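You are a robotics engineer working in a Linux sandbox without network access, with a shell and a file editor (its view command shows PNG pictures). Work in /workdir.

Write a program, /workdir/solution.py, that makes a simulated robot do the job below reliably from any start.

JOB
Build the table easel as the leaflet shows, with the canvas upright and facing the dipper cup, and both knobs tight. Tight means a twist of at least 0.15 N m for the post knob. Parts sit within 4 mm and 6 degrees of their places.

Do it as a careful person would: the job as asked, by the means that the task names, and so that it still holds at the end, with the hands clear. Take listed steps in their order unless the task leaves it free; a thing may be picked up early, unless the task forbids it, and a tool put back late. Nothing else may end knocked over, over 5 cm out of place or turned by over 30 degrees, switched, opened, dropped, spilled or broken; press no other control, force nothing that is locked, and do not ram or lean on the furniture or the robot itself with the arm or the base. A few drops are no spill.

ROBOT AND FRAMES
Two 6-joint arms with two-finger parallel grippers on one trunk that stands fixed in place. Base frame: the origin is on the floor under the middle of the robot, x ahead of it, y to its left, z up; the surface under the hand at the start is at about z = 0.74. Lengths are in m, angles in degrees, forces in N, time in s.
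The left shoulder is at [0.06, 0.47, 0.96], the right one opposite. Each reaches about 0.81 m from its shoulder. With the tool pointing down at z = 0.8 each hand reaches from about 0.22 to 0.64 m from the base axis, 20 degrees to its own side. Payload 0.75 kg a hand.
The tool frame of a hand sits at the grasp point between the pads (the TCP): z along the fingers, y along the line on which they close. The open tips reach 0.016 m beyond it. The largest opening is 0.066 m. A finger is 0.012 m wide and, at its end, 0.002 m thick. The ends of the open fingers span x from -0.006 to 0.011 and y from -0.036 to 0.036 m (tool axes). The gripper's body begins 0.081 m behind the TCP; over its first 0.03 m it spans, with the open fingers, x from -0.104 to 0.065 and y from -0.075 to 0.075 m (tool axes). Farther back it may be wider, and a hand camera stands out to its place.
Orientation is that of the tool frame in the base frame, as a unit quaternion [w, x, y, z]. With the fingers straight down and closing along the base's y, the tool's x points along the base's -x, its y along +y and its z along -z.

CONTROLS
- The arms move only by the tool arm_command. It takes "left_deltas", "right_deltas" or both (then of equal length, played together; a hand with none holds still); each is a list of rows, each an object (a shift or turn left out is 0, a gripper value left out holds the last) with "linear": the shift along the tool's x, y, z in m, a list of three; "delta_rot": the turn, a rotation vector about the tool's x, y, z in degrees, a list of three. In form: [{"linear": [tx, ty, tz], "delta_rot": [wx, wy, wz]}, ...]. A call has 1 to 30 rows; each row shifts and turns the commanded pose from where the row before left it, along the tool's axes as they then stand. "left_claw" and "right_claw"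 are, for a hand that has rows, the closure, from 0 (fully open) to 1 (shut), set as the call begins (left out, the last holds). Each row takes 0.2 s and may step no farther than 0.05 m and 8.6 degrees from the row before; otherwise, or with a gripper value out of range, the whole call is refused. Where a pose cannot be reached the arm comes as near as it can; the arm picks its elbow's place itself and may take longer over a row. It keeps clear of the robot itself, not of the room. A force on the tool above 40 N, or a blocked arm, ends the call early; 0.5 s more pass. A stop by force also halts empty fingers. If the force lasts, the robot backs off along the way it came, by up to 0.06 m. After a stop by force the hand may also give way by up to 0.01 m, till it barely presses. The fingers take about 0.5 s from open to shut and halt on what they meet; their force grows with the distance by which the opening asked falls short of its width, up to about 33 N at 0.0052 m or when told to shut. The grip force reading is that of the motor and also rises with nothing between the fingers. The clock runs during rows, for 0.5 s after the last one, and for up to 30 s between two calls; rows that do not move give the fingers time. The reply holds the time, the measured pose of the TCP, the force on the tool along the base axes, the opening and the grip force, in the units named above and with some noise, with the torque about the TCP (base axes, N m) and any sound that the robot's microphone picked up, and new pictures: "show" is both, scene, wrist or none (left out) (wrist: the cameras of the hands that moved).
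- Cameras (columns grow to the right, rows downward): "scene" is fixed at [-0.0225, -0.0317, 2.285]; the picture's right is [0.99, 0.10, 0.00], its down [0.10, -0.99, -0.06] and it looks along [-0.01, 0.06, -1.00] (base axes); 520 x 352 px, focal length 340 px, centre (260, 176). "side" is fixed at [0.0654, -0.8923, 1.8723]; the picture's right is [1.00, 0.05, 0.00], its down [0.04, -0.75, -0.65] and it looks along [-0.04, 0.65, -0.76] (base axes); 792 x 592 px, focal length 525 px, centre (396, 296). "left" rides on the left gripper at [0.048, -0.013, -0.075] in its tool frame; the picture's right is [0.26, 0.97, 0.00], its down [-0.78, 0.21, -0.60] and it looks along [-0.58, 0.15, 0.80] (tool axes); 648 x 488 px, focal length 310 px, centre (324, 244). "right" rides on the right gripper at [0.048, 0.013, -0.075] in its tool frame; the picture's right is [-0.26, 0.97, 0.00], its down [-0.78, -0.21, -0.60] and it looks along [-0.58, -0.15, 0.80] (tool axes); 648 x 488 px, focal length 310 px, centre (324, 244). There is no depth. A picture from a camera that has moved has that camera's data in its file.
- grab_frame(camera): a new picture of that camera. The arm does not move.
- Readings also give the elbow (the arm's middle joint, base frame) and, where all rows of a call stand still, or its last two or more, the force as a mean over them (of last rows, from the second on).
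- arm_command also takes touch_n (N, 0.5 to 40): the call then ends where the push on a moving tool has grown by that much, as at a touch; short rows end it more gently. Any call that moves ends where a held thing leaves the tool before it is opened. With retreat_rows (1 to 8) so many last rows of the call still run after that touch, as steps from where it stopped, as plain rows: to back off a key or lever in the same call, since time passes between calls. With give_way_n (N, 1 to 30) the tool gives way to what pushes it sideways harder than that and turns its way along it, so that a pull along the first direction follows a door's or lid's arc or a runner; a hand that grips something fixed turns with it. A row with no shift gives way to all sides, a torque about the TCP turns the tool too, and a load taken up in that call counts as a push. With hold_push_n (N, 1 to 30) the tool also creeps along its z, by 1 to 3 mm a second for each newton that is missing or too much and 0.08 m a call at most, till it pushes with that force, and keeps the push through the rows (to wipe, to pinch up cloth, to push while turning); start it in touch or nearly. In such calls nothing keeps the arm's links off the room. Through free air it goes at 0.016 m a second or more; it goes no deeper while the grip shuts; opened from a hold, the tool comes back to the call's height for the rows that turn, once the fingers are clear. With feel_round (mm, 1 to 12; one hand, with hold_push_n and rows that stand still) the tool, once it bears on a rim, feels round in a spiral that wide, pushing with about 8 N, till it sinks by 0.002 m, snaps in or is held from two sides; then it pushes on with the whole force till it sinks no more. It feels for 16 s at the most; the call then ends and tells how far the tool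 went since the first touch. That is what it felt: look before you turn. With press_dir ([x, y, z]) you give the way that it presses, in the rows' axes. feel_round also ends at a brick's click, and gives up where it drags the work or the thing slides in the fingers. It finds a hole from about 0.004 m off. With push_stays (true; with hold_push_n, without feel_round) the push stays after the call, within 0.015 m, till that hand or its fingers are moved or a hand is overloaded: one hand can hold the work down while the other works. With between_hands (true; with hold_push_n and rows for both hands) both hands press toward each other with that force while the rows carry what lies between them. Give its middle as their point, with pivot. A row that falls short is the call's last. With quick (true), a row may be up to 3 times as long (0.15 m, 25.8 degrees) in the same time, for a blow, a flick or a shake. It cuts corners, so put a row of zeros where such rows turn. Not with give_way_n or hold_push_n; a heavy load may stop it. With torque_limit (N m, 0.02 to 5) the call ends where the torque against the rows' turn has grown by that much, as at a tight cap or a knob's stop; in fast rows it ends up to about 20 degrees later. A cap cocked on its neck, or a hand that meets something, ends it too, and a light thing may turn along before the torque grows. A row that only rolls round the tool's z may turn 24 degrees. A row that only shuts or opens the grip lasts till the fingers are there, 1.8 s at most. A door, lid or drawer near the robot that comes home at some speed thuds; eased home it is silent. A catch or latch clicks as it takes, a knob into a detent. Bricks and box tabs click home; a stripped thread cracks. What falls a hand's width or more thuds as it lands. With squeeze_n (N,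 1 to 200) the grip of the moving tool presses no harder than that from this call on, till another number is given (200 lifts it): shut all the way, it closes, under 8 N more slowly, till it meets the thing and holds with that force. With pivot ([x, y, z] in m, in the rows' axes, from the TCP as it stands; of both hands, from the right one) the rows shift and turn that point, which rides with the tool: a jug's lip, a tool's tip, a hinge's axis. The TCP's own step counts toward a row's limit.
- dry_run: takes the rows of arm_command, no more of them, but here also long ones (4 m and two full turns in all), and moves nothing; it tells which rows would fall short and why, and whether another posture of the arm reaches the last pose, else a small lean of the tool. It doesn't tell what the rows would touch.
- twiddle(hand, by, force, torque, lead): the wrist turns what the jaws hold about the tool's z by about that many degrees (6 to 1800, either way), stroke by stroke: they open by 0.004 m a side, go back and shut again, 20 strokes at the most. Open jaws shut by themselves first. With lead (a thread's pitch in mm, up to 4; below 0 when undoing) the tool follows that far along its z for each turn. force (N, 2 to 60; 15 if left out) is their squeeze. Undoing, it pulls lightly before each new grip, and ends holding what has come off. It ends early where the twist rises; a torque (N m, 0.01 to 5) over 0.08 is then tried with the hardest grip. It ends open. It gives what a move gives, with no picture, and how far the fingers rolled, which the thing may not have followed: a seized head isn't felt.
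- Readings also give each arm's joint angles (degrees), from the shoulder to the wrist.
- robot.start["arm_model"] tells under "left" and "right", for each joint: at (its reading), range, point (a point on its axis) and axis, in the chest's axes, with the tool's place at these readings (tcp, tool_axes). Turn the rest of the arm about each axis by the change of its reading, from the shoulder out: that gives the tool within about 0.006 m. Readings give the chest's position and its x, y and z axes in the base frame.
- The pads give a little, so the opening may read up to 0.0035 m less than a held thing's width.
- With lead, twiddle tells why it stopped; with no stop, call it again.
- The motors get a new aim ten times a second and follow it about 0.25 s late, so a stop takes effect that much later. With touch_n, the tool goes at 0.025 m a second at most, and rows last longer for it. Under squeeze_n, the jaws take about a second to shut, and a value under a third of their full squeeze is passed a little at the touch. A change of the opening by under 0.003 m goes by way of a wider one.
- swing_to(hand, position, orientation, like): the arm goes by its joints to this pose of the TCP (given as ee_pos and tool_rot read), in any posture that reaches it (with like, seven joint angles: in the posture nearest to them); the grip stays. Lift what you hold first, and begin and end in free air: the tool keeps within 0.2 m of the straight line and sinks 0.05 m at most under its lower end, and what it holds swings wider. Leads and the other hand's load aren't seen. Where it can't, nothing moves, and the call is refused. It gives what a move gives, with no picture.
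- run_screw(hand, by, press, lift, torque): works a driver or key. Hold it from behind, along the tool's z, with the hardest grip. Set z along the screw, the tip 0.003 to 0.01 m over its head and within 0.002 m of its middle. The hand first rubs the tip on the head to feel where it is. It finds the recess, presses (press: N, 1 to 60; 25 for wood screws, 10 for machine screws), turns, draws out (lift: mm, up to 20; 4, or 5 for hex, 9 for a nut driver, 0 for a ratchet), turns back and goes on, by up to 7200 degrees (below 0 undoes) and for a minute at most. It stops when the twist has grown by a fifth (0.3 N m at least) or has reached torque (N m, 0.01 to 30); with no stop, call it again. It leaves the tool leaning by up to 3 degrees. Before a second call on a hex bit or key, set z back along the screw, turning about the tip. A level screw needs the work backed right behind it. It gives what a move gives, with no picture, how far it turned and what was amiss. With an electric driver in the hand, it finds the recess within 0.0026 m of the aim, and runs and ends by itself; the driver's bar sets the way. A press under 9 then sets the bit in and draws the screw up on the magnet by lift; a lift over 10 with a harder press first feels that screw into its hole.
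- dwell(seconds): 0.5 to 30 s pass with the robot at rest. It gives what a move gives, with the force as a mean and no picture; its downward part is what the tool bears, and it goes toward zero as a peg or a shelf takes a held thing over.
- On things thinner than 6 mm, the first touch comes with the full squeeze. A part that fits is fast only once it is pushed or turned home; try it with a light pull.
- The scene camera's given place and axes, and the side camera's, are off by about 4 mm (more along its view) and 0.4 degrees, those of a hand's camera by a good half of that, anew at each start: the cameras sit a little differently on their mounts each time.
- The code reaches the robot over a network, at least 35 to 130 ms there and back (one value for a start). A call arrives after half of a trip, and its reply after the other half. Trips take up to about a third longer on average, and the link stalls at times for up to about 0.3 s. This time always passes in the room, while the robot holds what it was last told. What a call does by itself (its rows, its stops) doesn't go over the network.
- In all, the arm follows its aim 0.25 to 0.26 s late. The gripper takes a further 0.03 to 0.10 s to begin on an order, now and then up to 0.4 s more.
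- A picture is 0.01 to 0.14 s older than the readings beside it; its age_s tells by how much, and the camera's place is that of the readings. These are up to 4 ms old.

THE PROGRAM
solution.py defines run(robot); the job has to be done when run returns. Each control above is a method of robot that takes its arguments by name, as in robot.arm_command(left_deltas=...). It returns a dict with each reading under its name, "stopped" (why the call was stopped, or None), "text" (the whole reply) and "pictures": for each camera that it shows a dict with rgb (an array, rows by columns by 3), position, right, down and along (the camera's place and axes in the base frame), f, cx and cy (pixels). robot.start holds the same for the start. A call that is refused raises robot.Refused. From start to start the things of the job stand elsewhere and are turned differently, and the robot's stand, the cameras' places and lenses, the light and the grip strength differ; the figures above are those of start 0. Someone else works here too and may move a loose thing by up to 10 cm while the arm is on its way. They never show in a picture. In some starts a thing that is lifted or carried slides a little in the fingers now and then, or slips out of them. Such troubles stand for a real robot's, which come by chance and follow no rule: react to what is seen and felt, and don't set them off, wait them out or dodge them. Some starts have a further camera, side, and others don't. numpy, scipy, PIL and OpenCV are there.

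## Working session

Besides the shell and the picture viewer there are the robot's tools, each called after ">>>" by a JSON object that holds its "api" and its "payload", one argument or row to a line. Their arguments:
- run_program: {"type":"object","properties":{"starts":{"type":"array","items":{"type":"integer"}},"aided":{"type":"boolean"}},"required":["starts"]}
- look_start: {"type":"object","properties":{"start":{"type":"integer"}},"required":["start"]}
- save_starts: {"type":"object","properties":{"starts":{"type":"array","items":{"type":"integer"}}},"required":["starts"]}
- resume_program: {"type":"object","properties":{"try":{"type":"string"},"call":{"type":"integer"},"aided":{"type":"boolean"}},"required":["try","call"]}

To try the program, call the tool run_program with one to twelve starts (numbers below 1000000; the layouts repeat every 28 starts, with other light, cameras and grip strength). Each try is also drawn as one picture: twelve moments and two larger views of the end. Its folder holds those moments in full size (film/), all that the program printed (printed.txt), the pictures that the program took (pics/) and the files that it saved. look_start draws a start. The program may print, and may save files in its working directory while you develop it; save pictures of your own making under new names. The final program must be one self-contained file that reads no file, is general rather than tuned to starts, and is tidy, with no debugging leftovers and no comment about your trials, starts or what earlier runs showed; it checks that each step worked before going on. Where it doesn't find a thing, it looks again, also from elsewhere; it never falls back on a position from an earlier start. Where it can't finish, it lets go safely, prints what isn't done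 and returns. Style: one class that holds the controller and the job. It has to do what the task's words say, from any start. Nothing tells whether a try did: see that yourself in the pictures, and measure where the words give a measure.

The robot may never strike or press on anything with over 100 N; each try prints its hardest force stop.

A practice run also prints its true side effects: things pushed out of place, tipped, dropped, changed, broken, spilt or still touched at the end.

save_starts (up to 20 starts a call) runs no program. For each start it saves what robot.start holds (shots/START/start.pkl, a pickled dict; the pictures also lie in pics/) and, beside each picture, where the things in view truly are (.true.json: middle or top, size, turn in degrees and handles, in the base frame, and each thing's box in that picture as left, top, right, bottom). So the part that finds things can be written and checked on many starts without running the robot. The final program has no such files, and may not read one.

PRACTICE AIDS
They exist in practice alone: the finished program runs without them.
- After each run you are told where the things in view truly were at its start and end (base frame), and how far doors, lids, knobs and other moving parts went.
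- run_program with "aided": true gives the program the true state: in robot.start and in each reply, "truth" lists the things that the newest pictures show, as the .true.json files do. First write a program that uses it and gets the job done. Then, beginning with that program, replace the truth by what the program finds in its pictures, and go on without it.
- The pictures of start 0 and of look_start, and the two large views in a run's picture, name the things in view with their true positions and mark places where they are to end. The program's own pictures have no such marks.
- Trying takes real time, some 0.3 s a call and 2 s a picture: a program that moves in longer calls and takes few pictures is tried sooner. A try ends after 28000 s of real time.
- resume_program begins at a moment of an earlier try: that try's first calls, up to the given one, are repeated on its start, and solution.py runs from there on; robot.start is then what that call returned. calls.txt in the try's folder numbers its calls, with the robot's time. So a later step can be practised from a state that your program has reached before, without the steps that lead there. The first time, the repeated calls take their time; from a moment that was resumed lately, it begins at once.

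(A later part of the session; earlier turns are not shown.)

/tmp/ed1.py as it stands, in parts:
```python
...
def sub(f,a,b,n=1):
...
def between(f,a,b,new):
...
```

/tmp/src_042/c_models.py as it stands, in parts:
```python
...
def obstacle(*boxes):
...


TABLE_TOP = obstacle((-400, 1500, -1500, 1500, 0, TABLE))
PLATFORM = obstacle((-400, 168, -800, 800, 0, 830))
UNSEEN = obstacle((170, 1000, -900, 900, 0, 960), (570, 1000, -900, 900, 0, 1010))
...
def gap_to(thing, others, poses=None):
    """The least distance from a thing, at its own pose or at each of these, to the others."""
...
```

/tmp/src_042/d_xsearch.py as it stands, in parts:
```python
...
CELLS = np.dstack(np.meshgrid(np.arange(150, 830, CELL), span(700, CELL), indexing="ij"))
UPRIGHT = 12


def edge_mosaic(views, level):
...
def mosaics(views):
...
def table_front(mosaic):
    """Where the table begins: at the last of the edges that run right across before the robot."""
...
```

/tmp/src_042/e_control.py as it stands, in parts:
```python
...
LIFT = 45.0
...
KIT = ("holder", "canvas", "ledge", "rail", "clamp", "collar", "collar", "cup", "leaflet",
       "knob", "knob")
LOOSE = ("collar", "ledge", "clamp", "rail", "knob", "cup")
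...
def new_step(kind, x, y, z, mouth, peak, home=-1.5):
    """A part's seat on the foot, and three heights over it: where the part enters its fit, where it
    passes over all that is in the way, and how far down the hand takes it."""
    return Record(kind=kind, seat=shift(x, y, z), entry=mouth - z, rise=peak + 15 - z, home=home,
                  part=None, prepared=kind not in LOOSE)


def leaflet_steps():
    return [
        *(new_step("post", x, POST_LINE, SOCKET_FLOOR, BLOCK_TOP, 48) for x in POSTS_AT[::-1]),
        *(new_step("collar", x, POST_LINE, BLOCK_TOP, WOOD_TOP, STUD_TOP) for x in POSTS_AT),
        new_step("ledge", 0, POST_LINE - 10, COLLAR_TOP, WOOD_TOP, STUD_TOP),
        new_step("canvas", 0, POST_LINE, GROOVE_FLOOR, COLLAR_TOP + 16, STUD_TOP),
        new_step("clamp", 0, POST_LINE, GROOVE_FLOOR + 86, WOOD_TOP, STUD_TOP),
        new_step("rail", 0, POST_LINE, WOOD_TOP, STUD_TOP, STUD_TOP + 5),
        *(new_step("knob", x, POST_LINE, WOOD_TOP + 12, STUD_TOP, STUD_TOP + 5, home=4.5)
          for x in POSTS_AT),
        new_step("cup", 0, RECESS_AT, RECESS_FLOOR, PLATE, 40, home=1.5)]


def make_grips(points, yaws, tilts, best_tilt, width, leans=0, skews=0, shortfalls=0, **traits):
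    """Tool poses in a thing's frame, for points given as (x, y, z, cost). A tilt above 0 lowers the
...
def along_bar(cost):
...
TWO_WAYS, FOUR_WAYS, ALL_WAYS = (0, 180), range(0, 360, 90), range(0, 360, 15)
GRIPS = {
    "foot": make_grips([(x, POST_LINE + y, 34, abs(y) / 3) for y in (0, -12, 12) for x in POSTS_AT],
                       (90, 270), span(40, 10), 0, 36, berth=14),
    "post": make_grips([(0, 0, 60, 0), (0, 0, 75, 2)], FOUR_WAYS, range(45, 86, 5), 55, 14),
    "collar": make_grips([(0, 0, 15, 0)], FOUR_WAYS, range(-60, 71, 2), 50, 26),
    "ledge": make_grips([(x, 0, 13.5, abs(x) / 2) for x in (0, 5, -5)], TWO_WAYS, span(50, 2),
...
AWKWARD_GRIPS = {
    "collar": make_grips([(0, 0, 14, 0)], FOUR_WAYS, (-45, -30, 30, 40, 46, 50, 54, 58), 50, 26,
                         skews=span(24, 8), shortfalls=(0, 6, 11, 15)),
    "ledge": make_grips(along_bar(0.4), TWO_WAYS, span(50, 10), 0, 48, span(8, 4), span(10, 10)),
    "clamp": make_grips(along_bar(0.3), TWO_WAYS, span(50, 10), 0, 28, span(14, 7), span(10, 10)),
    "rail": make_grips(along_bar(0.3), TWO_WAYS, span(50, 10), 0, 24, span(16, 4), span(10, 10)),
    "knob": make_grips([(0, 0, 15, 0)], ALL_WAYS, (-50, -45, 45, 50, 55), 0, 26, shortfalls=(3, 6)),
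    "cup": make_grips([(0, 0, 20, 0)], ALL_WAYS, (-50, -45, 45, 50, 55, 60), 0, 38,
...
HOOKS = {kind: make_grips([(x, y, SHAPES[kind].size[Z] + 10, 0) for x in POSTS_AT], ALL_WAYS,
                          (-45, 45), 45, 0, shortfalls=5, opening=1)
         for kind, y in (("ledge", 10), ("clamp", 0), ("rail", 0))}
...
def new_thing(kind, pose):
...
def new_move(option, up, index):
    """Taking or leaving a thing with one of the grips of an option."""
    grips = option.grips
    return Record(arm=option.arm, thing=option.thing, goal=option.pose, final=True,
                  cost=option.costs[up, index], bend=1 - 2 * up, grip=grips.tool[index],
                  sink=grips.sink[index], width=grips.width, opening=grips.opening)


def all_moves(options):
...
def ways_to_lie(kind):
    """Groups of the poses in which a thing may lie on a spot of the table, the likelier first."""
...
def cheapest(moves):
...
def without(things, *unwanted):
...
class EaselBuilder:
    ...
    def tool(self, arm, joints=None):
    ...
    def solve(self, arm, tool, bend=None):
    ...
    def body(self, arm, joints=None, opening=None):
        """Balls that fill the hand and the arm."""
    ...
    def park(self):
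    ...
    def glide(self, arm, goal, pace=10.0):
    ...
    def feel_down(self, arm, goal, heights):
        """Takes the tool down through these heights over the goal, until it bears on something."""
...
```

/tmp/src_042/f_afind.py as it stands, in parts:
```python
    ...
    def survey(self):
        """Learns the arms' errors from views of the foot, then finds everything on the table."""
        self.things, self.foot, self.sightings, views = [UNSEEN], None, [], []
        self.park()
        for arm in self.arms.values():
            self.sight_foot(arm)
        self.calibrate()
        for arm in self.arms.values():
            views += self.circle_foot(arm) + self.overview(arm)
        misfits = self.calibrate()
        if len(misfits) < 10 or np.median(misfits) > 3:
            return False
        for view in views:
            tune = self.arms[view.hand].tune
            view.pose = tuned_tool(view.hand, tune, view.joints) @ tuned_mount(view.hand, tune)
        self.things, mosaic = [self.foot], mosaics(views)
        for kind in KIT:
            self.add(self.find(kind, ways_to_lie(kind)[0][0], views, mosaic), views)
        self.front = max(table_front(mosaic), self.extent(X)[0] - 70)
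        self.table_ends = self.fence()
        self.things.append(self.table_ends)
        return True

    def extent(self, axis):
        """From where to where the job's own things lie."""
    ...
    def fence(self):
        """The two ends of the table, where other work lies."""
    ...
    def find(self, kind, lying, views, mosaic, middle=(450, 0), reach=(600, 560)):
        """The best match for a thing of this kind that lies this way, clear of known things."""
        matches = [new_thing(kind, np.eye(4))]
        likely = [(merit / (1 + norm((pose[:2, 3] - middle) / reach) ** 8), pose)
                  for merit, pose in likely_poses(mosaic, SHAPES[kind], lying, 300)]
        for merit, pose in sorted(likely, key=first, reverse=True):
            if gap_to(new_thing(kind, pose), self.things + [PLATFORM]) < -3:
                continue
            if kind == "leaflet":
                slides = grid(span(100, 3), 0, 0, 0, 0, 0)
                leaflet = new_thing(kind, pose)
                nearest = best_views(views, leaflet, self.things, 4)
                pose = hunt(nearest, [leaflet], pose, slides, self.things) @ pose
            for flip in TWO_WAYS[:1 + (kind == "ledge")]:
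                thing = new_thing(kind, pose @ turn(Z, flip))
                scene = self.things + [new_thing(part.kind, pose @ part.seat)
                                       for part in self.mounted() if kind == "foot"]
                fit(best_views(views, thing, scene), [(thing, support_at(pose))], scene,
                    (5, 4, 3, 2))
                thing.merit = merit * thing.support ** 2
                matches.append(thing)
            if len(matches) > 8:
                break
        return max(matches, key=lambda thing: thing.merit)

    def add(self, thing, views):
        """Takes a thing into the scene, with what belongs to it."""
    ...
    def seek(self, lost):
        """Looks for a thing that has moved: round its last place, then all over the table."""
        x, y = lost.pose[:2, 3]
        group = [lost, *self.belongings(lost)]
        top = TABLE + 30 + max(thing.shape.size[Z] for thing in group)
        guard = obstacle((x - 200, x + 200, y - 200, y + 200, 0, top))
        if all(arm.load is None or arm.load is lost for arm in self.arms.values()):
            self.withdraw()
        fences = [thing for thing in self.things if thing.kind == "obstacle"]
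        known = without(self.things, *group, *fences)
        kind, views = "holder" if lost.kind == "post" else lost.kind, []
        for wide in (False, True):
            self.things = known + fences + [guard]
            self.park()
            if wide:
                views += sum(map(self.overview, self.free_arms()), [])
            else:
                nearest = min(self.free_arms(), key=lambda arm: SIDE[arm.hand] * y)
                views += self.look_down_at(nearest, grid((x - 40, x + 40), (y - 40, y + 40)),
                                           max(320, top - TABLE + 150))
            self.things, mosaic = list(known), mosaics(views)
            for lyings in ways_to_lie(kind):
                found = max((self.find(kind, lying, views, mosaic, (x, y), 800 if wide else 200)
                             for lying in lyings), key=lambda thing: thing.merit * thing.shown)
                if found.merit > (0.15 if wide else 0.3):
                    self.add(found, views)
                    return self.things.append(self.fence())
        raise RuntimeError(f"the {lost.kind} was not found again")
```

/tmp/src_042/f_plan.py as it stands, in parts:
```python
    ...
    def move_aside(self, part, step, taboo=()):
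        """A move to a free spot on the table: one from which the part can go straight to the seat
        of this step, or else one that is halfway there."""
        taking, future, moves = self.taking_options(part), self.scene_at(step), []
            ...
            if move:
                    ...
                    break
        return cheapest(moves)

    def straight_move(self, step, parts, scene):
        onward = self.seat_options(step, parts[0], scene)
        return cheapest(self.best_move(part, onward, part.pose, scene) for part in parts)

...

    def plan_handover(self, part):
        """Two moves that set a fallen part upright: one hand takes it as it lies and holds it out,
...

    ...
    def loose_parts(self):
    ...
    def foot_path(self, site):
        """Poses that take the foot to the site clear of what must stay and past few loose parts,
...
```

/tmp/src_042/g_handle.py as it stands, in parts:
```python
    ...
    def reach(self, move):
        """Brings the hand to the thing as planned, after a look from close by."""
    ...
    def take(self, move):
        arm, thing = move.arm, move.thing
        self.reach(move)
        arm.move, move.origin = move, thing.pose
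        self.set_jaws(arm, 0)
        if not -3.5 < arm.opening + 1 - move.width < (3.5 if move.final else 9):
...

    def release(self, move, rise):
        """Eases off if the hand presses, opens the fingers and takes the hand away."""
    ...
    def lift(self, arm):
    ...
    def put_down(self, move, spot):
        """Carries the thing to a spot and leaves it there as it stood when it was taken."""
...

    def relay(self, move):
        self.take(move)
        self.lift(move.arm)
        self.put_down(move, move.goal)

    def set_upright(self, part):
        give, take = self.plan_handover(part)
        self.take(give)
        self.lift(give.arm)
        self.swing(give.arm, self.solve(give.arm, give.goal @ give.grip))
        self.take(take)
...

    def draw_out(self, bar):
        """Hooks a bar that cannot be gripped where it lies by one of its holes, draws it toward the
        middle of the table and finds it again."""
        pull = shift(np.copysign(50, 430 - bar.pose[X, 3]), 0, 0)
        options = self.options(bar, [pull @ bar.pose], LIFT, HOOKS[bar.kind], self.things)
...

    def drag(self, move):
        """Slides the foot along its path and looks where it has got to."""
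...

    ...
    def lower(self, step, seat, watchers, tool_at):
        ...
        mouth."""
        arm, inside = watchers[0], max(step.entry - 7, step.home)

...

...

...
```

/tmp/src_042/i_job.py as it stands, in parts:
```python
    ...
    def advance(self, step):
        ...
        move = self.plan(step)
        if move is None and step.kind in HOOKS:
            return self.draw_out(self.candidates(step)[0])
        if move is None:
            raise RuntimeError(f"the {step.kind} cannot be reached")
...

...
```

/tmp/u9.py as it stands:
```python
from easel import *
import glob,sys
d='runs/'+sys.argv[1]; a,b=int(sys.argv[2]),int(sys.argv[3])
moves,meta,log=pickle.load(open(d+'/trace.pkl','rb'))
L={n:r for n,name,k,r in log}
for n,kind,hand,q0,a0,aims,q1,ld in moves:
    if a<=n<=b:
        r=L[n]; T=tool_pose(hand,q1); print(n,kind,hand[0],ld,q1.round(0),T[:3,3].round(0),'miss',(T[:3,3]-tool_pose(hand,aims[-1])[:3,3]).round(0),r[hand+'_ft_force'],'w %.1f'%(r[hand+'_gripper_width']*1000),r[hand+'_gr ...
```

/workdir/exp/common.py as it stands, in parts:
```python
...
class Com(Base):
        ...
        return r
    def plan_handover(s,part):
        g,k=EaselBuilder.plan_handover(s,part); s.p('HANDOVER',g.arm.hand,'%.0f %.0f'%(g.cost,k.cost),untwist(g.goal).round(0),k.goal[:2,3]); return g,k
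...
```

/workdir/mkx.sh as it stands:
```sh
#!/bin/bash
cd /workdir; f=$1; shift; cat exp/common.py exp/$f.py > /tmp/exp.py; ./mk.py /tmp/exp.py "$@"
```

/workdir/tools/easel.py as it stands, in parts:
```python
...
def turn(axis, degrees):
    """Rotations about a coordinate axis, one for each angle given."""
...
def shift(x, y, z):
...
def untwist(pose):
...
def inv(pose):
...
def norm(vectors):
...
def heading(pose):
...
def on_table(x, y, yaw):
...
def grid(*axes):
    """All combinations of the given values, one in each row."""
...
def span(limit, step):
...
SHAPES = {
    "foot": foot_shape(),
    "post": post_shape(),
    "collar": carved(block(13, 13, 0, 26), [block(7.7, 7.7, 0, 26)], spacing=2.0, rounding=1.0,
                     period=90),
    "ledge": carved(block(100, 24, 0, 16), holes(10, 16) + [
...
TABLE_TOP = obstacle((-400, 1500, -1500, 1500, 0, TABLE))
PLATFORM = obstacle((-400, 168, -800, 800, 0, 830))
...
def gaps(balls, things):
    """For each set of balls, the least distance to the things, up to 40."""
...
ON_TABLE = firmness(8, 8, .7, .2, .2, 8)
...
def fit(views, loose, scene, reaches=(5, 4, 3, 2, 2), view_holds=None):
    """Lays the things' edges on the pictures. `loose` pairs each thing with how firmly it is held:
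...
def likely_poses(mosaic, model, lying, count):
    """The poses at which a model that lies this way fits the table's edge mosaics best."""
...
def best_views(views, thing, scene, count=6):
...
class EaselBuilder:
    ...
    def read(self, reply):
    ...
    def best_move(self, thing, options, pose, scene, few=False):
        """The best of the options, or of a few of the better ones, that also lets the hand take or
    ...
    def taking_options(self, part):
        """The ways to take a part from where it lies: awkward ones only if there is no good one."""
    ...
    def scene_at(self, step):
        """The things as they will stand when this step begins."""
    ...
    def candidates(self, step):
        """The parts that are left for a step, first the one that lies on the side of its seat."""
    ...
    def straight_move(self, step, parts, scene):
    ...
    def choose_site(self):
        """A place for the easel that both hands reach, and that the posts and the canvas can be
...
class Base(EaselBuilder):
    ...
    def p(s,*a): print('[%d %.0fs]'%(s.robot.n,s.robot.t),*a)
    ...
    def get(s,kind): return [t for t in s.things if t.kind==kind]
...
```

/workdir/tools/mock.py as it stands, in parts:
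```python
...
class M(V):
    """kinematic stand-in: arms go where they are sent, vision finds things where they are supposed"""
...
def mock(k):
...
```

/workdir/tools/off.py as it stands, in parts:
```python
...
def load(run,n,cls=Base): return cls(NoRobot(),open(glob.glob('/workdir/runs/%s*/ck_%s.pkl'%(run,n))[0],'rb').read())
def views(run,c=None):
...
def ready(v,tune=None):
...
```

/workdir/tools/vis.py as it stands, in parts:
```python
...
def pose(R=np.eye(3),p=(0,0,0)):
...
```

```bash
cd /workdir; cat > /tmp/w5.py <<'EOF'
import glob,re,os
n=0
for d in sorted(glob.glob('runs/03*_start*')+glob.glob('runs/04*_start*')):
    f=d+'/log.txt'
    if not os.path.exists(f): f=d+'/printed.txt'
    if not os.path.exists(f): continue
    L=open(f).read().split('\n'); n+=1
    for i,l in enumerate(L):
        if 'Looking again' in l and 'slipped' in l:
            prev=[x for x in L[max(0,i-12):i] if re.search(r'\]   grip',x)]
            nx=[x for x in L[i+1:i+4] if re.search(r'\]   at',x)]
            print(d[5:],l[15:40],prev[-1][:30] if prev else '',nx[0] if nx else '', [x for x in L if x.startswith(('Not done','The easel'))])
print(n)
EOF
python3 /tmp/w5.py | cut -c1-190
```

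```text
034_start13 the clamp slipped out of  [620 1569s]   grip 27.0 33.0 [  []
037_start44 the ledge slipped out of  [401 703s]   grip 47.3 32.6 [  [402 706s]   at [397. 289. 778.] ['The easel is built.']
037_start44 the clamp slipped out of  [493 870s]   grip 27.2 33.1 [  [494 872s]   at [ 406. -245.  777.] ['The easel is built.']
038_start56 the clamp slipped out of  [500 859s]   grip 27.4 27.9 [  [501 861s]   at [ 401. -277.  781.] ['The easel is built.']
038_start62 the rail slipped out of t [567 941s]   grip 23.3 20.5 [  [570 946s]   at [ 391. -207.  902.] ['Not done: rail, knob, knob, cup.']
038_start80 the clamp slipped out of  [553 982s]   grip 27.4 29.0 [  [554 984s]   at [ 325. -238.  786.] ['The easel is built.']
038_start80 the rail slipped out of t [622 1093s]   grip 22.9 29.0 [ [624 1097s]   at [ 313. -308.  837.] ['The easel is built.']
041_start168 the ledge slipped out of  [464 831s]   grip 47.4 32.7 [  [465 834s]   at [448. 276. 785.] ['The easel is built.']
042_start189 the ledge slipped out of  [510 955s]   grip 47.4 32.9 [  [513 961s]   at [445. 237. 881.] ['The easel is built.']
042_start202 the canvas slipped out of [529 958s]   grip 14.7 28.8 [- [530 961s]   at [ 618. -333.  797.] ['Not done: canvas, clamp, rail, knob, knob, cup.']
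106
```

```bash
cd /workdir; python3 - <<'EOF'
exec(open('/tmp/ed1.py').read())
sub('src/e_control.py','''    """A part's seat on the foot, and three heights over it: where the part enters its fit, where it
    passes over all that is in the way, and how far down the hand takes it."""
    return Record(kind=kind, seat=shift(x, y, z), entry=mouth - z, rise=peak + 15 - z, home=home,
                  part=None, prepared=kind not in LOOSE)
''','''    """A part's seat on the foot, and four heights over it: where the part passes over all that is in
    the way, where it enters its fit, where it is well inside, and how far down the hand takes it."""
    entry = mouth - z
    return Record(kind=kind, seat=shift(x, y, z), rise=peak + 15 - z, entry=entry, home=home,
                  inside=entry - 7 if entry > 10 else home, part=None, prepared=kind not in LOOSE)
''')
sub('src/e_control.py','PLATE, 40, home=1.5)','PLATE, 40, home=-1)')
sub('src/g_handle.py','arm, inside = watchers[0], max(step.entry - 7, step.home)','arm, inside = watchers[0], step.inside')
EOF
cat /tmp/ed1.py; cat > /tmp/w6.py <<'EOF'
from off import *
import sys
c=load(sys.argv[1],sys.argv[2]); kind=sys.argv[3]
bar=c.get(kind)[0]
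if len(sys.argv)>4: bar.pose=on_table(*eval(sys.argv[4]))
print(bar.pose[:3,3],heading(bar.pose),'front',c.front)
for name,G in (('good',GRIPS),('awk',AWKWARD_GRIPS)):
    O=c.options(bar,[bar.pose],LIFT,G[kind],c.things)
    for o in O:
        m=new_move(o,*np.unravel_index(o.costs.argmin(),o.costs.shape)); print(name,o.arm.hand,'%.0f'%m.cost,np.isfinite(o.costs).sum(),untwist(inv(turn(Y,180))@m.grip).round(0), 'gaps',[(t.kind,gaps(c.body(m.arm,c.solve(m.arm,bar.pose@m.grip,m.bend),m.opening),[t]).round(1)) for t in (TABLE_TOP,PLATFORM)])
pull = shift(np.copysign(50, 430 - bar.pose[X, 3]), 0, 0)
options = c.options(bar, [pull @ bar.pose], LIFT, HOOKS[bar.kind], c.things)
m=c.best_move(bar, options, bar.pose, c.things)
print('hook',m and (m.arm.hand,m.cost,(bar.pose@m.grip)[:3,2:].T.round(2)))
EOF
./mk.py; ./py /tmp/w6.py 042_start179 456 rail;  ./py /tmp/w6.py 042_start179 456 rail "(183,-293,-94)"; ./py /tmp/w6.py 042_start179 456 rail "(192,-243,99)"; ./py /tmp/u9.py 042_start179 464 472 | cut -c1-200
```

```text
import re
def sub(f,a,b,n=1):
    s=open(f).read(); assert s.count(a)>=1,(f,a); open(f,'w').write(s.replace(a,b,n))
def between(f,a,b,new):
    s=open(f).read(); i=s.index(a); j=s.index(b,i) if b else len(s); open(f,'w').write(s[:i]+new+s[j:])
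[ 203.37 -293.17  740.34] 89.51521350969927 front 184.0
awk right 87 10 [ -4.  -7. -22. -17.   9.   9.] gaps [('obstacle', np.float64(1.0)), ('obstacle', np.float64(4.7))]
hook ('right', np.float64(24.91168824543132), array([[  -0.68,    0.19,   -0.71],
       [ 209.51, -214.79,  772.51]]))
[ 183. -293.  740.] -94.0 front 184.0
hook ('right', np.float64(73.75375153258008), array([[  -0.69,   -0.13,   -0.71],
       [ 194.13, -212.12,  771.9 ]]))
[ 192. -243.  740.] 99.0 front 184.0
hook ('right', np.float64(30.55288525908182), array([[  -0.57,    0.42,   -0.71],
       [ 209.09, -325.34,  771.9 ]]))
464 swing r None [ 45.  12. 133.   5.  52. -44.] [ 217. -293.  805.] miss [ 2.  0. -0.] [0.0, 0.1, 1.1] w 40.0 0.0 t 856.6 []
466 steer r None [ 45.  13. 133.   5.  52. -44.] [ 217. -293.  802.] miss [ 1. -1. -1.] [0.7, 0.9, 1.1] w 40.0 0.2 t 858.8 []
467 steer r None [ 45.  20. 133.   6.  43. -46.] [ 216. -292.  762.] miss [ 0. -1. -1.] [0.8, -0.1, 2.1] w 40.0 0.1 t 860.8 []
468 steer r None [ 45.  21. 133.   6.  44. -45.] [ 214. -294.  760.] miss [-4. -5.  2.] [-4.6, -6.7, 15.8] w 39.3 0.1 t 863.5 []
469 steer r None [ 45.  20. 133.   6.  44. -46.] [ 215. -293.  761.] miss [-4. -4. -1.] [-1.9, -2.0, 2.2] w 40.2 0.1 t 866.4 []
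470 steer r None [ 45.  20. 133.   6.  44. -46.] [ 218. -290.  762.] miss [-1. -1. -0.] [0.3, -0.8, 2.1] w 0.0 25.1 t 868.3 []
471 steer r None [ 45.  20. 133.   6.  43. -46.] [ 219. -290.  761.] miss [-0. -1. -1.] [1.3, 1.2, 0.4] w 40.0 0.0 t 870.1 []
472 steer r None [ 45.  12. 133.   5.  52. -44.] [ 216. -295.  806.] miss [-6. -6. -7.] [0.0, -0.3, -3.4] w 40.0 0.1 t 871.9 []
```

```bash
cd /workdir; cat tools/mock.py | cut -c1-220; echo; cat tools/mock2.py | cut -c1-220
```

```text
from virt import *
import virt
class Rob:
    class Refused(Exception): pass
    n=0; t=0; seen={}; truth=None
    def dwell(s,seconds): s.n+=1; return s.c.reply()
class M(V):
    """kinematic stand-in: arms go where they are sent, vision finds things where they are supposed"""
    def __init__(s,k):
        V.__init__(s,k); s.robot=Rob(); s.robot.c=s; s.sightings=[1]; s.site=None; s.k=k; s.spun=0; s.notes=[]; s.low=99
        for a in s.arms.values(): a.aim=a.target=a.joints; a.way=np.zeros(6); a.shut=False; a.push=0
    def reply(s,arm=None):
        s.robot.n+=1
        for a in s.arms.values():
            if a.load: a.load.pose=s.tool(a)@a.hold
        r={'stopped':None}
        for h,a in s.arms.items(): r[h+'_wrist_torque']=-s.tool(a)[:3,2]*(.04+max(0,s.spun-2160)*.007)
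        return r
    def steer(s,arm,aims,**o):
        t=tool_pose(arm.hand,np.vstack([arm.aim,aims])); st=untwist(inv(t[:-1])@t[1:])
        roll=norm(st[:,:5])<1e-3
        if not (norm(st[:,:3]).max()<50 and (norm(st[:,3:])<np.where(roll,24,8.6)).all()): s.notes.append('ROW %s'%st[norm(st[:,3:]).argmax()].round(1))
        if slack(aims).min()<-.5: s.notes.append('LIMIT %s'%aims[slack(aims).argmin()].round(0))
        if arm.shut and not arm.load: s.spun+=SIDE[arm.hand]*(arm.target-arm.joints)[5]
        arm.aim=aims[-1]; arm.joints=arm.target; s.robot.t+=.2*len(aims)+1.5; return s.reply()
    def swing_leg(s,arm,joints):
        arm.way=np.tanh((joints-arm.joints)/.3); arm.aim=joints-lag(arm.hand,joints,arm.way); arm.joints=arm.target=joints; s.robot.t+=2.2; s.reply(); return True
    def set_jaws(s,arm,opening):
        EaselBuilder.set_jaws(s,arm,opening); arm.opening=opening or arm.move.width-1
    def way_is_free(s,arm,stops,margins,cruising):
        r=EaselBuilder.way_is_free(s,arm,stops,margins,cruising); s.tries=getattr(s,'tries',0)+1
        if r:
            s.cr=getattr(s,'cr',[])+[(cruising,s.tries)]; s.tries=0
            if cruising<30: s.notes.append('cruise %.0f %s %s'%(cruising,margins.round(0),arm.load and arm.load.kind))
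        return r
    def look(s,*arms): s.robot.t+=1; s.robot.n+=1; return [None]*len(arms)
    def locate(s,t,v): pass
    def seek(s,t):
        s.notes.append('seek'); s.park(); t.pose=shift(20,0,0)@t.pose@turn(Z,-22*np.sign(t.pose[0,0]*t.pose[1,0]))
    def see_load(s,arm,v): pass
    def learn_from_easel(s,v): s.spun=0
    def fit_easel(s,v,*o):
        s.set_easel(s.foot.pose)
        for p in s.mounted(): p.support=1
        return True
    def post_watchers(s,*a):
        w=EaselBuilder.post_watchers(s,*a)
        if len(w)<2: s.notes.append('alone:'+a[1].kind)
        return w
    def build(s):
        s.choose_site()
        for step in s.steps:
            if s.get(step.kind): s.persist(functools.partial(s.advance,step),8,step.kind)
def mock(k):
    t=time.time(); c=M(k)
    try: c.build(); c.withdraw(); r='ok'
    except Exception as e: r='FAIL %r %s %s'%(e,[s.kind for s in c.steps if not s.part][:1],[f.name for f in traceback.extract_tb(e.__traceback__)][2:])
    print(k,r,c.robot.n,'calls %.0f s'%c.robot.t,' '.join(dict.fromkeys(c.notes)),'routes %d tries %d'%(len(c.cr),sum(b for a,b in c.cr)),'cpu %.0f'%(time.time()-t),flush=True); return c
if __name__=='__main__':
    for k in map(int,sys.argv[1:]): mock(k)

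from mock import *
class M2(M):
    """mock with a co-worker, slips and landing errors"""
    def __init__(s,k,seed):
        M.__init__(s,k); s.rng=np.random.default_rng(seed*100+k); s.random=np.random.default_rng(seed); s.takes=0; s.victims=set(s.rng.integers(0,18,2)); s.slip=s.rng.choice(['ledge','clamp','rail']); s.new=None
        for t in s.things:
            if t.kind in LOOSE: t.pose=shift(*s.rng.normal(0,3,2),0)@t.pose
    def elsewhere(s,t,lo,hi,yaw):
        for _ in range(200):
            a=s.rng.uniform(0,6.28); r=s.rng.uniform(lo,hi); P=on_table(t.pose[0,3]+r*np.cos(a),t.pose[1,3]+r*np.sin(a),heading(t.pose)+s.rng.uniform(-yaw,yaw))
            if gap_to(t,without(s.things,t,s.table_ends)+[PLATFORM,obstacle((-400,s.front,-900,900,0,830))],P)>12 and abs(P[1,3])<450: return P
    def reach(s,move):
        t=move.thing; s.takes+=1
        if s.takes in s.victims and t.kind in LOOSE+('foot',) and not any(a.load for a in s.arms.values()):
            s.new=s.elsewhere(t,55,100,20)
        M.reach(s,move)
    def locate(s,t,v):
        if s.new is not None: raise LookupError('moved',t)
    def lift(s,arm):
        M.lift(s,arm)
        if arm.load.kind==s.slip and s.rng.random()<.5:
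            s.slip=None; t=arm.load; s.new=s.elsewhere(t,0,25,15)
            if s.new is not None: arm.load=None; raise LookupError('slipped',t)
    def view_foot(s,arm):
        s.foot.pose=shift(*s.rng.normal(0,3,2),0)@s.foot.pose@turn(Z,s.rng.normal(0,1.2)); M.view_foot(s,arm)
    def seek(s,t):
        if s.new is None: return M.seek(s,t)
        s.withdraw(); t.pose=s.new; s.new=None; s.notes.append('%s>%s'%(t.kind,t.pose[:2,3].round(0)))
        s.things=without(s.things,s.table_ends); s.things.append(s.fence()); s.table_ends=s.things[-1]
def mock2(k,seed):
    t=time.time(); c=M2(k,seed); out=sys.stdout; sys.stdout=io.StringIO()
    try: c.build(); c.withdraw(); r='ok'
    except Exception as e:
        r='FAIL %r %s %s'%(e,[s.kind for s in c.steps if not s.part][:1],[f.name for f in traceback.extract_tb(e.__traceback__)][2:])
        open('/tmp/fail_%d_%d.pkl'%(k,seed),'wb').write(dumps((0,{a:b for a,b in c.state().items()})))
    sys.stdout=out
    print(k,seed,r,c.robot.n,' '.join(dict.fromkeys(c.notes)),'cpu %.0f'%(time.time()-t),flush=True); return c
if __name__=='__main__':
    for a in sys.argv[1:]: mock2(*map(int,a.split(':')))
```

```bash
cd /workdir; cat > /tmp/w7.py <<'EOF'
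from mock import *
for k in range(28):
    c=M(k)
    for kind in ('ledge','clamp','rail'):
        for bar in c.get(kind):
            O=c.taking_options(bar)
            good=O and O[0].grips is GRIPS[kind]
            cost=min([o.costs.min() for o in O],default=999)
            if good and cost<45: continue
            pull = shift(np.copysign(50, 430 - bar.pose[X, 3]), 0, 0)
            options = c.options(bar, [pull @ bar.pose], LIFT, HOOKS[bar.kind], c.things)
            h=c.best_move(bar, options, bar.pose, c.things)
            s=''
            if O:
                o=min(O,key=lambda o:o.costs.min()); up,i=np.unravel_index(o.costs.argmin(),o.costs.shape); m=new_move(o,up,i); q=c.solve(m.arm,bar.pose@m.grip,m.bend); B=c.body(m.arm,q,m.opening)
                s='%s lean %.0f table %.1f plat %.1f q3 %.0f'%(m.arm.hand,m.sink/.14,gaps(B,[TABLE_TOP]),gaps(B,[PLATFORM]),q[2])
            print(k,kind,bar.pose[:2,3].round(0),'%.0f'%heading(bar.pose),'good' if good else 'awk','%.0f'%cost,s,'| hook',h and '%.0f'%h.cost,flush=True)
EOF
./py /tmp/w7.py
```

```text
4 rail [ 221. -195.] -87 awk 42 right lean 8 table 2.2 plat 4.3 q3 124 | hook 25
7 rail [ 240. -120.] 95 awk 42 right lean 8 table 2.2 plat 16.0 q3 105 | hook 25
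11 ledge [227. 202.] -82 awk 59 left lean 8 table 2.2 plat 11.6 q3 117 | hook 25
11 rail [ 207. -297.] -91 awk 102 right lean 16 table 1.1 plat 9.8 q3 124 | hook 25
12 ledge [232. 274.] -105 awk 51 left lean 8 table 1.8 plat 12.7 q3 138 | hook 25
12 rail [ 192. -243.] 98 awk 999  | hook 25
13 rail [224.  14.] -94 awk 42 left lean 8 table 2.2 plat 5.6 q3 82 | hook 25
15 rail [ 214. -148.] 82 awk 55 right lean 8 table 2.2 plat 4.0 q3 106 | hook 25
17 ledge [232. 274.] 104 awk 50 left lean 4 table 2.3 plat 11.4 q3 124 | hook 32
18 rail [221.  16.] 91 awk 42 left lean 8 table 2.2 plat 4.3 q3 83 | hook 25
19 rail [209. -60.] -88 awk 72 right lean 16 table 1.1 plat 10.0 q3 92 | hook 25
20 clamp [641.  59.] 87 awk 125 left lean 14 table 0.9 plat 40.0 q3 39 | hook 32
20 rail [ 634. -180.] -89 awk 57 right lean 0 table 3.4 plat 40.0 q3 46 | hook 25
21 rail [ 237. -136.] -92 awk 42 right lean 8 table 2.2 plat 14.2 q3 110 | hook None
```

```bash
cd /workdir; python3 - <<'EOF'
exec(open('/tmp/ed1.py').read())
sub('src/f_afind.py','''        self.things, mosaic = [self.foot], mosaics(views)
        for kind in KIT:
            self.add(self.find(kind, ways_to_lie(kind)[0][0], views, mosaic), views)
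        self.front = max(table_front(mosaic), self.extent(X)[0] - 70)
        self.table_ends = self.fence()
        self.things.append(self.table_ends)
        return True
''','''        self.find_kit(views)
        return True

    def find_kit(self, views):
        """Finds all things in these views. A part that does not show clearly waits until the others
        have their places, and is looked for from elsewhere if it hardly shows at all."""
        self.things, mosaic, wanted = [self.foot], mosaics(views), list(KIT)
        for least in (CLEAR_MATCH, 0):
            for kind in tuple(wanted):
                thing = self.find(kind, ways_to_lie(kind)[0][0], views, mosaic)
                if thing.merit >= least or kind not in LOOSE:
                    self.add(thing, views)
                    wanted.remove(kind)
        self.front = max(table_front(mosaic), self.extent(X)[0] - 70)
        self.table_ends = self.fence()
        self.things.append(self.table_ends)
        for part in self.loose_parts():
            if part.merit < FAINT_MATCH:
                self.seek(part)
''')
sub('src/f_afind.py','''            if gap_to(new_thing(kind, pose), self.things + [PLATFORM]) < -3:
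                continue''','''            if pose[X, 3] < PLATFORM_FRONT + 7 or gap_to(new_thing(kind, pose), self.things) < -3:
                continue''')
sub('src/f_afind.py','if len(matches) > 8:','if len(matches) > 10:')
sub('src/f_afind.py','if found.merit > (0.15 if wide else 0.3):','if found.merit > (FAINT_MATCH if wide else CLEAR_MATCH):')
sub('src/c_models.py','PLATFORM = obstacle((-400, 168, -800, 800, 0, 830))','PLATFORM_FRONT = 168\nPLATFORM = obstacle((-400, PLATFORM_FRONT, -800, 800, 0, 830))')
sub('src/d_xsearch.py','UPRIGHT = 12\n','UPRIGHT = 12\nCLEAR_MATCH, FAINT_MATCH = 0.3, 0.15\n')
sub('src/e_control.py','''    "clamp": make_grips(along_bar(0.3), TWO_WAYS, span(50, 10), 0, 28, span(14, 7), span(10, 10)),
    "rail": make_grips(along_bar(0.3), TWO_WAYS, span(50, 10), 0, 24, span(16, 4), span(10, 10)),
''','''    "clamp": make_grips(along_bar(0.3), TWO_WAYS, span(50, 10), 0, 28, span(8, 4), span(10, 10)),
    "rail": make_grips(along_bar(0.3), TWO_WAYS, span(50, 10), 0, 24, span(8, 4), span(10, 10)),
''')
between('src/g_handle.py','    def draw_out(self, bar):','        self.reach(move)\n        arm = move.arm\n','''    def draw_out(self, bar):
        """Hooks a bar that cannot be gripped where it lies, draws it out and finds it again."""
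        move, pull = self.plan_hook(bar)
''')
sub('src/f_plan.py','''    def plan_handover(self, part):''','''    def plan_hook(self, bar):
        """A move that sets the fingertips into a hole of the bar, and a free pull from there toward
        the middle of the table."""
        others = without(self.things, bar)
        needed = min(10, gap_to(bar, others) - 1)
        for length, aside in grid((50, 30), (0, -30, 30)):
            pull = shift(np.copysign(length, 430 - bar.pose[X, 3]), aside, 0)
            if gap_to(bar, others, pull @ bar.pose) > needed:
                options = self.options(bar, [pull @ bar.pose], LIFT, HOOKS[bar.kind], self.things)
                move = self.best_move(bar, options, bar.pose, self.things)
                if move:
                    return move, pull
        raise RuntimeError(f"the {bar.kind} cannot be reached")

    def plan_handover(self, part):''')
EOF
./mk.py; cat > /tmp/w8.py <<'EOF'
from off import *
import sys
class C(Base):
    def seek(s,p): print('SEEK',p.kind)
for run in sys.argv[1:]:
    d=glob.glob('/workdir/runs/%s*'%run)[0]
    ck=min(int(f.split('_')[-1][:-4]) for f in glob.glob(d+'/ck_*.pkl'))
    c=load(run,ck,C); old=list(c.things); V=[v for v in views(run) if v.n<=ck]
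    V=[ready(v,c.arms[v.hand].tune) for v in V[-22:]]
    t=time.process_time(); c.find_kit(V)
    print(run,'%.0fs'%(time.process_time()-t),[(t.kind,t.pose[:2,3].round(0).tolist(),round(t.merit,2)) for t in c.things if t.kind!='obstacle' and (min(norm(o.pose[:3,3]-t.pose[:3,3]) for o in old if o.kind==t.kind)>1.5 or t.kind in LOOSE and t.merit<.35)],flush=True)
EOF
./py /tmp/w8.py 042_start180 042_start179 042_start183 041_start171
```

```text
042_start180 43s [('rail', [189.0, -244.0], np.float64(0.46)), ('clamp', [320.0, -179.0], np.float64(0.55))]
042_start179 49s [('clamp', [322.0, -483.0], np.float64(0.23))]
SEEK ledge
SEEK rail
SEEK clamp
SEEK collar
SEEK collar
SEEK cup
SEEK knob
SEEK knob
042_start183 65s [('holder', [581.0, 435.0], np.float64(0.01)), ('post', [547.0, 432.0], 0.0), ('post', [614.0, 437.0], 0.0), ('rest', [248.0, 440.0], 0.0), ('canvas', [248.0, 440.0], np.float64(0.01)), ('leaflet', [276.0, 173.0], np.float64(0.01)), ('ledge', [657.0, 216.0], np.float64(0.0)), ('rail', [452.0, -429.0], np.float64(0.01)), ('clamp', [410.0, 413.0], np.float64(0.02)), ('collar', [659.0, 459.0], np.float64(0.05)), ('collar', [180.0, 420.0], np.float64(0.04)), ('cup', [542.0, 521.0], np.float64(0.02)), ('knob', [451.0, 426.0], np.float64(0.02)), ('knob', [809.0, -227.0], np.float64(0.01))]
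041_start171 46s [('clamp', [320.0, -292.0], np.float64(0.35))]
```

```bash
cd /workdir; ls runs/042_start183/pics | wc -l; ls runs/042_start183/pics | head -4; grep -n "CK\|calib" runs/042_start183/log.txt | head -6; cat runs/042_start183/pics/$(ls runs/042_start183/pics | grep json | sed -n 9p) | head -30 | tr -d '\n' | cut -c1-400; ./py - <<'EOF'
from off import *
V=views('042_start183'); print(len(V),[ (v.n,v.hand,v.file.split('/')[-1]) for v in V[:6]])
V=views('042_start179'); print(len(V),[ (v.n,v.hand,v.file.split('/')[-1]) for v in V[:6]])
EOF
```

```text
300
000_left.json
000_left.png
000_right.json
000_right.png
1:[15 28s] calib 2 med 0.1 max 0.2 [0.1 0.2]
2:[95 151s] calib 16 med 1.0 max 1.9 [0.8 1.6]
15:[95 151s] CK surveyed cpu 73
17:[95 151s] CK step post rss 267 cpu 74
18:[95 151s] CK prepare cpu 74
24:[115 212s] CK prepare cpu 77
{"position": [0.4135, -0.0407, 1.107], "right": [-0.8492, -0.4895, -0.1987], "down": [-0.528, 0.7784, 0.3395], "along": [-0.0116, 0.3932, -0.9194], "f": 309.7, "cx": 324.0, "cy": 244.0, "age_s": 0.045}
142 [(8, 'left', '030_left.png'), (13, 'right', '083_right.png'), (19, 'left', '034_left.png'), (24, 'left', '039_left.png'), (27, 'left', '043_left.png'), (31, 'left', '051_left.png')]
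100 [(8, 'left', '009_left.png'), (13, 'right', '015_right.png'), (19, 'left', '023_left.png'), (24, 'left', '029_left.png'), (27, 'left', '033_left.png'), (30, 'left', '037_left.png')]
```

```bash
cd /workdir; cat > /tmp/w9.py <<'EOF'
from off import *
run='042_start179'
d=glob.glob('/workdir/runs/%s*'%run)[0]
ck=min(int(f.split('_')[-1][:-4]) for f in glob.glob(d+'/ck_*.pkl'))
c=load(run,ck); V=[v for v in views(run) if v.n<=ck]
print([(v.n,v.hand[0]) for v in V])
V=[ready(v,c.arms[v.hand].tune) for v in V[-22:]]
c.things=[t for t in c.things if t.kind not in('clamp','obstacle')]
mosaic=mosaics(V)
for m,p in likely_poses(mosaic,SHAPES['clamp'],np.eye(4),40):
    t=new_thing('clamp',p)
    if gap_to(t,c.things)>-3:
        fit(best_views(V,t,c.things),[(t,ON_TABLE)],c.things,(5,4,3,2)); print('%.2f'%m,p[:2,3],'%.0f'%heading(p),t.pose[:2,3],'%.2f/%.0f'%(t.support,t.shown))
EOF
./py /tmp/w9.py | head -14; grep "find clamp" runs/042_start179/log.txt
```

```text
[(8, 'l'), (13, 'r'), (19, 'l'), (24, 'l'), (27, 'l'), (30, 'l'), (33, 'l'), (36, 'l'), (41, 'l'), (46, 'l'), (48, 'l'), (53, 'l'), (57, 'l'), (62, 'r'), (67, 'r'), (71, 'r'), (74, 'r'), (78, 'r'), (81, 'r'), (85, 'r'), (88, 'r'), (90, 'r'), (92, 'r'), (96, 'r')]
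0.68 [ 324. -482.] 20 [ 322.05 -483.45] 0.72/284
0.51 [394. 494.] 178 [394.09 494.05] 0.24/164
0.50 [332. 496.] 178 [333.86 496.51] 0.26/189
0.48 [168. 506.] 91 [168.17 509.7 ] 0.28/104
0.48 [168. 504.] 91 [167.81 506.21] 0.27/104
0.44 [170. 418.] 91 [168.45 418.62] 0.35/122
0.41 [278. 498.] 178 [274.42 498.79] 0.19/126
0.40 [174. 114.] 91 [173.28 116.14] 0.30/385
0.39 [398. 562.] 0 [399.79 564.34] 0.18/120
0.38 [366. 562.] 180 [364.52 563.93] 0.21/145
0.37 [176.  62.] 91 [173.57  61.62] 0.27/379
0.37 [178. -44.] 91 [176.16 -41.72] 0.26/413
0.36 [176.   4.] 91 [174.42   5.34] 0.24/424
[98 141s] find clamp [ 323. -486.  739.] 19 m 0.40 s 0.89/295 err 4/1 
```

```bash
cd /workdir; cat > /tmp/w10.py <<'EOF'
from mock import *
for k in map(int,sys.argv[1:]):
    c=M(k); t=time.process_time(); c.choose_site(); t=time.process_time()-t
    def costs(): return [ (lambda m:m and int(m.cost))(c.straight_move(step, c.candidates(step), c.scene_at(step))) for step in c.steps if step.kind not in LOOSE]
    print(k,c.site[:2,3],'%.0f'%heading(c.site),costs(),'canvas',c.get('canvas')[0].pose[:2,3],'holder',c.get('holder')[0].pose[:2,3],'%.1fs'%t,flush=True)
EOF
(./py /tmp/w10.py $(seq 0 13) > /tmp/o1 &  ./py /tmp/w10.py $(seq 14 27) > /tmp/o2; wait); cat /tmp/o1 /tmp/o2
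```

```text
0 [340.   0.] -90 [0, 0, 16] canvas [ 568. -229.] holder [618. 240.] 1.4s
1 [340.   0.] -90 [0, 0, 16] canvas [ 509. -146.] holder [505. 325.] 1.0s
2 [340.   0.] -90 [4, 4, 16] canvas [ 519. -185.] holder [570. 217.] 0.8s
3 [360.   0.] -90 [0, 0, 29] canvas [ 589. -217.] holder [594. 263.] 1.0s
4 [340.   0.] -90 [0, 0, 16] canvas [ 382. -222.] holder [433. 277.] 1.2s
5 [340.   0.] -90 [0, 0, 16] canvas [ 440. -276.] holder [662. 182.] 1.0s
6 [360. -20.] -90 [0, 0, 46] canvas [ 613. -334.] holder [505. 210.] 1.8s
7 [340.   0.] -90 [0, 0, 16] canvas [ 544. -256.] holder [523. 179.] 0.9s
8 [360.   0.] -90 [0, 0, 25] canvas [ 595. -325.] holder [548. 234.] 0.9s
9 [360.   0.] -90 [0, 0, 19] canvas [ 564. -243.] holder [503. 295.] 1.0s
10 [340.   0.] -90 [0, 0, 16] canvas [ 512. -332.] holder [461. 232.] 1.2s
11 [340.   0.] -90 [0, 0, 16] canvas [ 547. -331.] holder [531. 140.] 1.0s
12 [340.   0.] -90 [0, 0, 16] canvas [ 474. -196.] holder [486. 314.] 1.0s
13 [340.   0.] -90 [0, 0, 16] canvas [ 463. -255.] holder [544. 234.] 1.3s
14 [340.   0.] -90 [4, 4, 16] canvas [ 486. -140.] holder [627. 258.] 1.1s
15 [340.   0.] -90 [0, 0, 16] canvas [ 509. -238.] holder [525. 265.] 1.1s
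16 [360.   0.] -90 [0, 0, 21] canvas [ 602. -282.] holder [544. 276.] 1.0s
17 [340.   0.] -90 [0, 0, 16] canvas [ 482. -301.] holder [441. 227.] 1.3s
18 [340.   0.] -90 [0, 0, 16] canvas [ 493. -181.] holder [494. 319.] 1.1s
19 [340.   0.] -105 [0, 0, 19] canvas [ 470. -166.] holder [500. 369.] 1.2s
20 [360.   0.] -90 [0, 0, 27] canvas [ 564. -103.] holder [567. 354.] 1.1s
21 [340.   0.] -90 [0, 0, 16] canvas [ 399. -208.] holder [537. 240.] 1.2s
22 [340.   0.] -90 [0, 0, 16] canvas [477. -51.] holder [698. 239.] 0.9s
23 [340.   0.] -90 [0, 0, 16] canvas [ 500. -209.] holder [426. 360.] 1.1s
24 [340.   0.] -90 [0, 0, 16] canvas [ 466. -290.] holder [622. 185.] 1.4s
25 [360.   0.] -90 [0, 0, 19] canvas [ 588. -208.] holder [520. 261.] 1.0s
26 [360.   0.] -90 [10, 8, 19] canvas [ 605. -343.] holder [632. 130.] 1.0s
27 [340.   0.] -90 [0, 0, 16] canvas [ 543. -224.] holder [619. 108.] 1.0s
```

```bash
cd /workdir; python3 - <<'EOF'
exec(open('/tmp/ed1.py').read())
between('src/f_plan.py','        for self.site in sites[np.argsort(cost)[:40]]:','    def plan_clearing','''        best = (np.inf, None)
        for i in np.argsort(cost)[:40]:
            if cost[i] < best[0]:
                self.site = sites[i]
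                moves = [self.straight_move(step, self.candidates(step), self.scene_at(step))
                         for step in self.steps if step.kind not in LOOSE]
                if all(moves) and self.foot_path(self.site)[0] is not None:
                    strain = sum(max(move.cost - 30, 0) for move in moves)
                    best = min(best, (cost[i] + 3 * strain, self.site), key=first)
        self.site = best[1]
        if self.site is None:
            raise RuntimeError("there is no place to build the easel")

''')
EOF
./mk.py; ./py /tmp/w10.py 6 3 20; ./vm 6 11 12 19 20 4
```

```text
6 [360. -40.] -90 [0, 0, 30] canvas [ 613. -334.] holder [505. 210.] 8.7s
3 [360.   0.] -90 [0, 0, 29] canvas [ 589. -217.] holder [594. 263.] 0.8s
20 [360.   0.] -90 [0, 0, 27] canvas [ 564. -103.] holder [567. 354.] 0.9s
4 ok 644 calls 1494 s  routes 57 tries 672 cpu 40
6 ok 676 calls 1569 s cruise 20 [20. 10.] cup routes 60 tries 1082 cpu 53
11 ok 712 calls 1652 s seek cruise 20 [18. 10.] cup routes 64 tries 1122 cpu 68
12 ok 708 calls 1647 s cruise 20 [11. 14.] None seek routes 65 tries 1151 cpu 40
19 FAIL RuntimeError('the rail cannot be reached') ['rail'] ['persist', 'advance', 'draw_out', 'plan_hook'] 408 calls 938 s  routes 45 tries 398 cpu 37
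20 ok 689 calls 1596 s cruise 12 [14. 10.] cup routes 63 tries 1089 cpu 43
```

```bash
cd /workdir; python3 - <<'EOF'
exec(open('/tmp/ed1.py').read())
between('src/f_plan.py','    def plan_hook(self, bar):','    def plan_handover','')
sub('src/f_plan.py','''    def straight_move(self, step, parts, scene):''','''    def plan_hook(self, bar):
        """A move that sets the fingertips into a hole of a bar and draws it toward the middle of
        the table."""
        others = without(self.things, bar)
        needed = min(10, gap_to(bar, others) - 1)
        for length, aside in grid((50, 30), (0, -30, 30)):
            goal = shift(np.copysign(length, 430 - bar.pose[X, 3]), aside, 0) @ bar.pose
            if gap_to(bar, others, goal) > needed:
                options = self.options(bar, [goal], LIFT, HOOKS[bar.kind], self.things)
                move = self.best_move(bar, options, bar.pose, self.things)
                if move:
                    move.final, move.hooked = False, True
                    return move
        return None

    def straight_move(self, step, parts, scene):''')
sub('src/f_plan.py','''                    break
        return cheapest(moves)

    def plan_hook''','''                    break
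        return cheapest(moves) if moves or part.kind not in HOOKS else self.plan_hook(part)

    def plan_hook''')
sub('src/e_control.py','''    return Record(arm=option.arm, thing=option.thing, goal=option.pose, final=True,
                  cost=option.costs[up, index], bend=1 - 2 * up, grip=grips.tool[index],
                  sink=grips.sink[index], width=grips.width, opening=grips.opening)
''','''    return Record(arm=option.arm, thing=option.thing, goal=option.pose,
                  final=True, halfway=False, hooked=False,
                  cost=option.costs[up, index], bend=1 - 2 * up, grip=grips.tool[index],
                  sink=grips.sink[index], width=grips.width, opening=grips.opening)
''')
between('src/g_handle.py','    def relay(self, move):','    def set_upright','''    def relay(self, move):
        """Brings a part to another spot on the table."""
        if move.hooked:
            self.draw_out(move)
        else:
            self.take(move)
            self.lift(move.arm)
            self.put_down(move, move.goal)

''')
between('src/g_handle.py','    def draw_out(self, bar):','    def drag(self, move):','''    def draw_out(self, move):
        """Hooks a bar that cannot be gripped where it lies, draws it out and finds it again."""
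        arm, pull = move.arm, move.goal @ inv(move.thing.pose)
        self.reach(move)
        self.feel_down(arm, self.tool(arm, arm.target), (-5, -7, -9, -11))
        self.glide(arm, pull @ self.tool(arm, arm.target), 3)
        self.release(move, LIFT)
        self.seek(move.thing)

''')
sub('src/i_job.py','''        if move is None and step.kind in HOOKS:
            return self.draw_out(self.candidates(step)[0])
''','')
sub('src/i_job.py','''                if move:
                    self.relay(move)
                step.prepared = True
                if move:
                    return False
''','''                if move:
                    self.relay(move)
                    step.prepared = not move.hooked
                    return False
                step.prepared = True
''')
sub('exp/common.py',"    def plan_handover(s,part):","""    def draw_out(s,m):
        s.p('HOOK',m.thing.kind,m.arm.hand,'cost %.0f'%m.cost,m.thing.pose[:2,3].round(0),m.goal[:2,3].round(0)); EaselBuilder.draw_out(s,m)
    def plan_handover(s,part):""")
sub('tools/mock.py',"        s.notes.append('seek'); s.park(); t.pose=shift(20,0,0)@t.pose@turn(Z,-22*np.sign(t.pose[0,0]*t.pose[1,0]))","        s.notes.append('seek'); s.park()\n    def draw_out(s,m):\n        EaselBuilder.draw_out(s,m); m.thing.pose=m.goal; s.notes.append('hook %s %s'%(m.thing.kind,m.goal[:2,3].round(0)))")
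EOF
./mk.py; ./vm 11 12 19 20 21 7
```

```text
7 ok 676 calls 1569 s  routes 62 tries 779 cpu 55
11 ok 692 calls 1607 s seek hook rail [ 257. -297.] routes 62 tries 960 cpu 77
12 ok 701 calls 1632 s seek hook rail [ 242. -243.] cruise 20 [11. 14.] None routes 65 tries 1275 cpu 48
19 ok 742 calls 1721 s seek hook rail [259. -90.] routes 69 tries 684 cpu 75
20 ok 689 calls 1596 s cruise 12 [14. 10.] cup routes 63 tries 1089 cpu 58
21 ok 623 calls 1458 s cruise 20 [11. 11.] None routes 56 tries 968 cpu 59
```

```bash
cd /workdir
./mk.py; ./py /tmp/w7.py | grep -E "^(11|19|20) "; awk 'length>100' src/*.py
```

```text
11 ledge [227. 202.] -82 awk 59 left lean 8 table 2.2 plat 11.6 q3 117 | hook 25
11 rail [ 207. -297.] -91 awk 999  | hook 25
19 rail [209. -60.] -88 awk 999  | hook 25
20 clamp [641.  59.] 87 awk 126 left lean 8 table 1.8 plat 40.0 q3 38 | hook 32
20 rail [ 634. -180.] -89 awk 57 right lean 0 table 3.4 plat 40.0 q3 46 | hook 25
    """A part's seat on the foot, and four heights over it: where the part passes over all that is in
    the way, where it enters its fit, where it is well inside, and how far down the hand takes it."""
```

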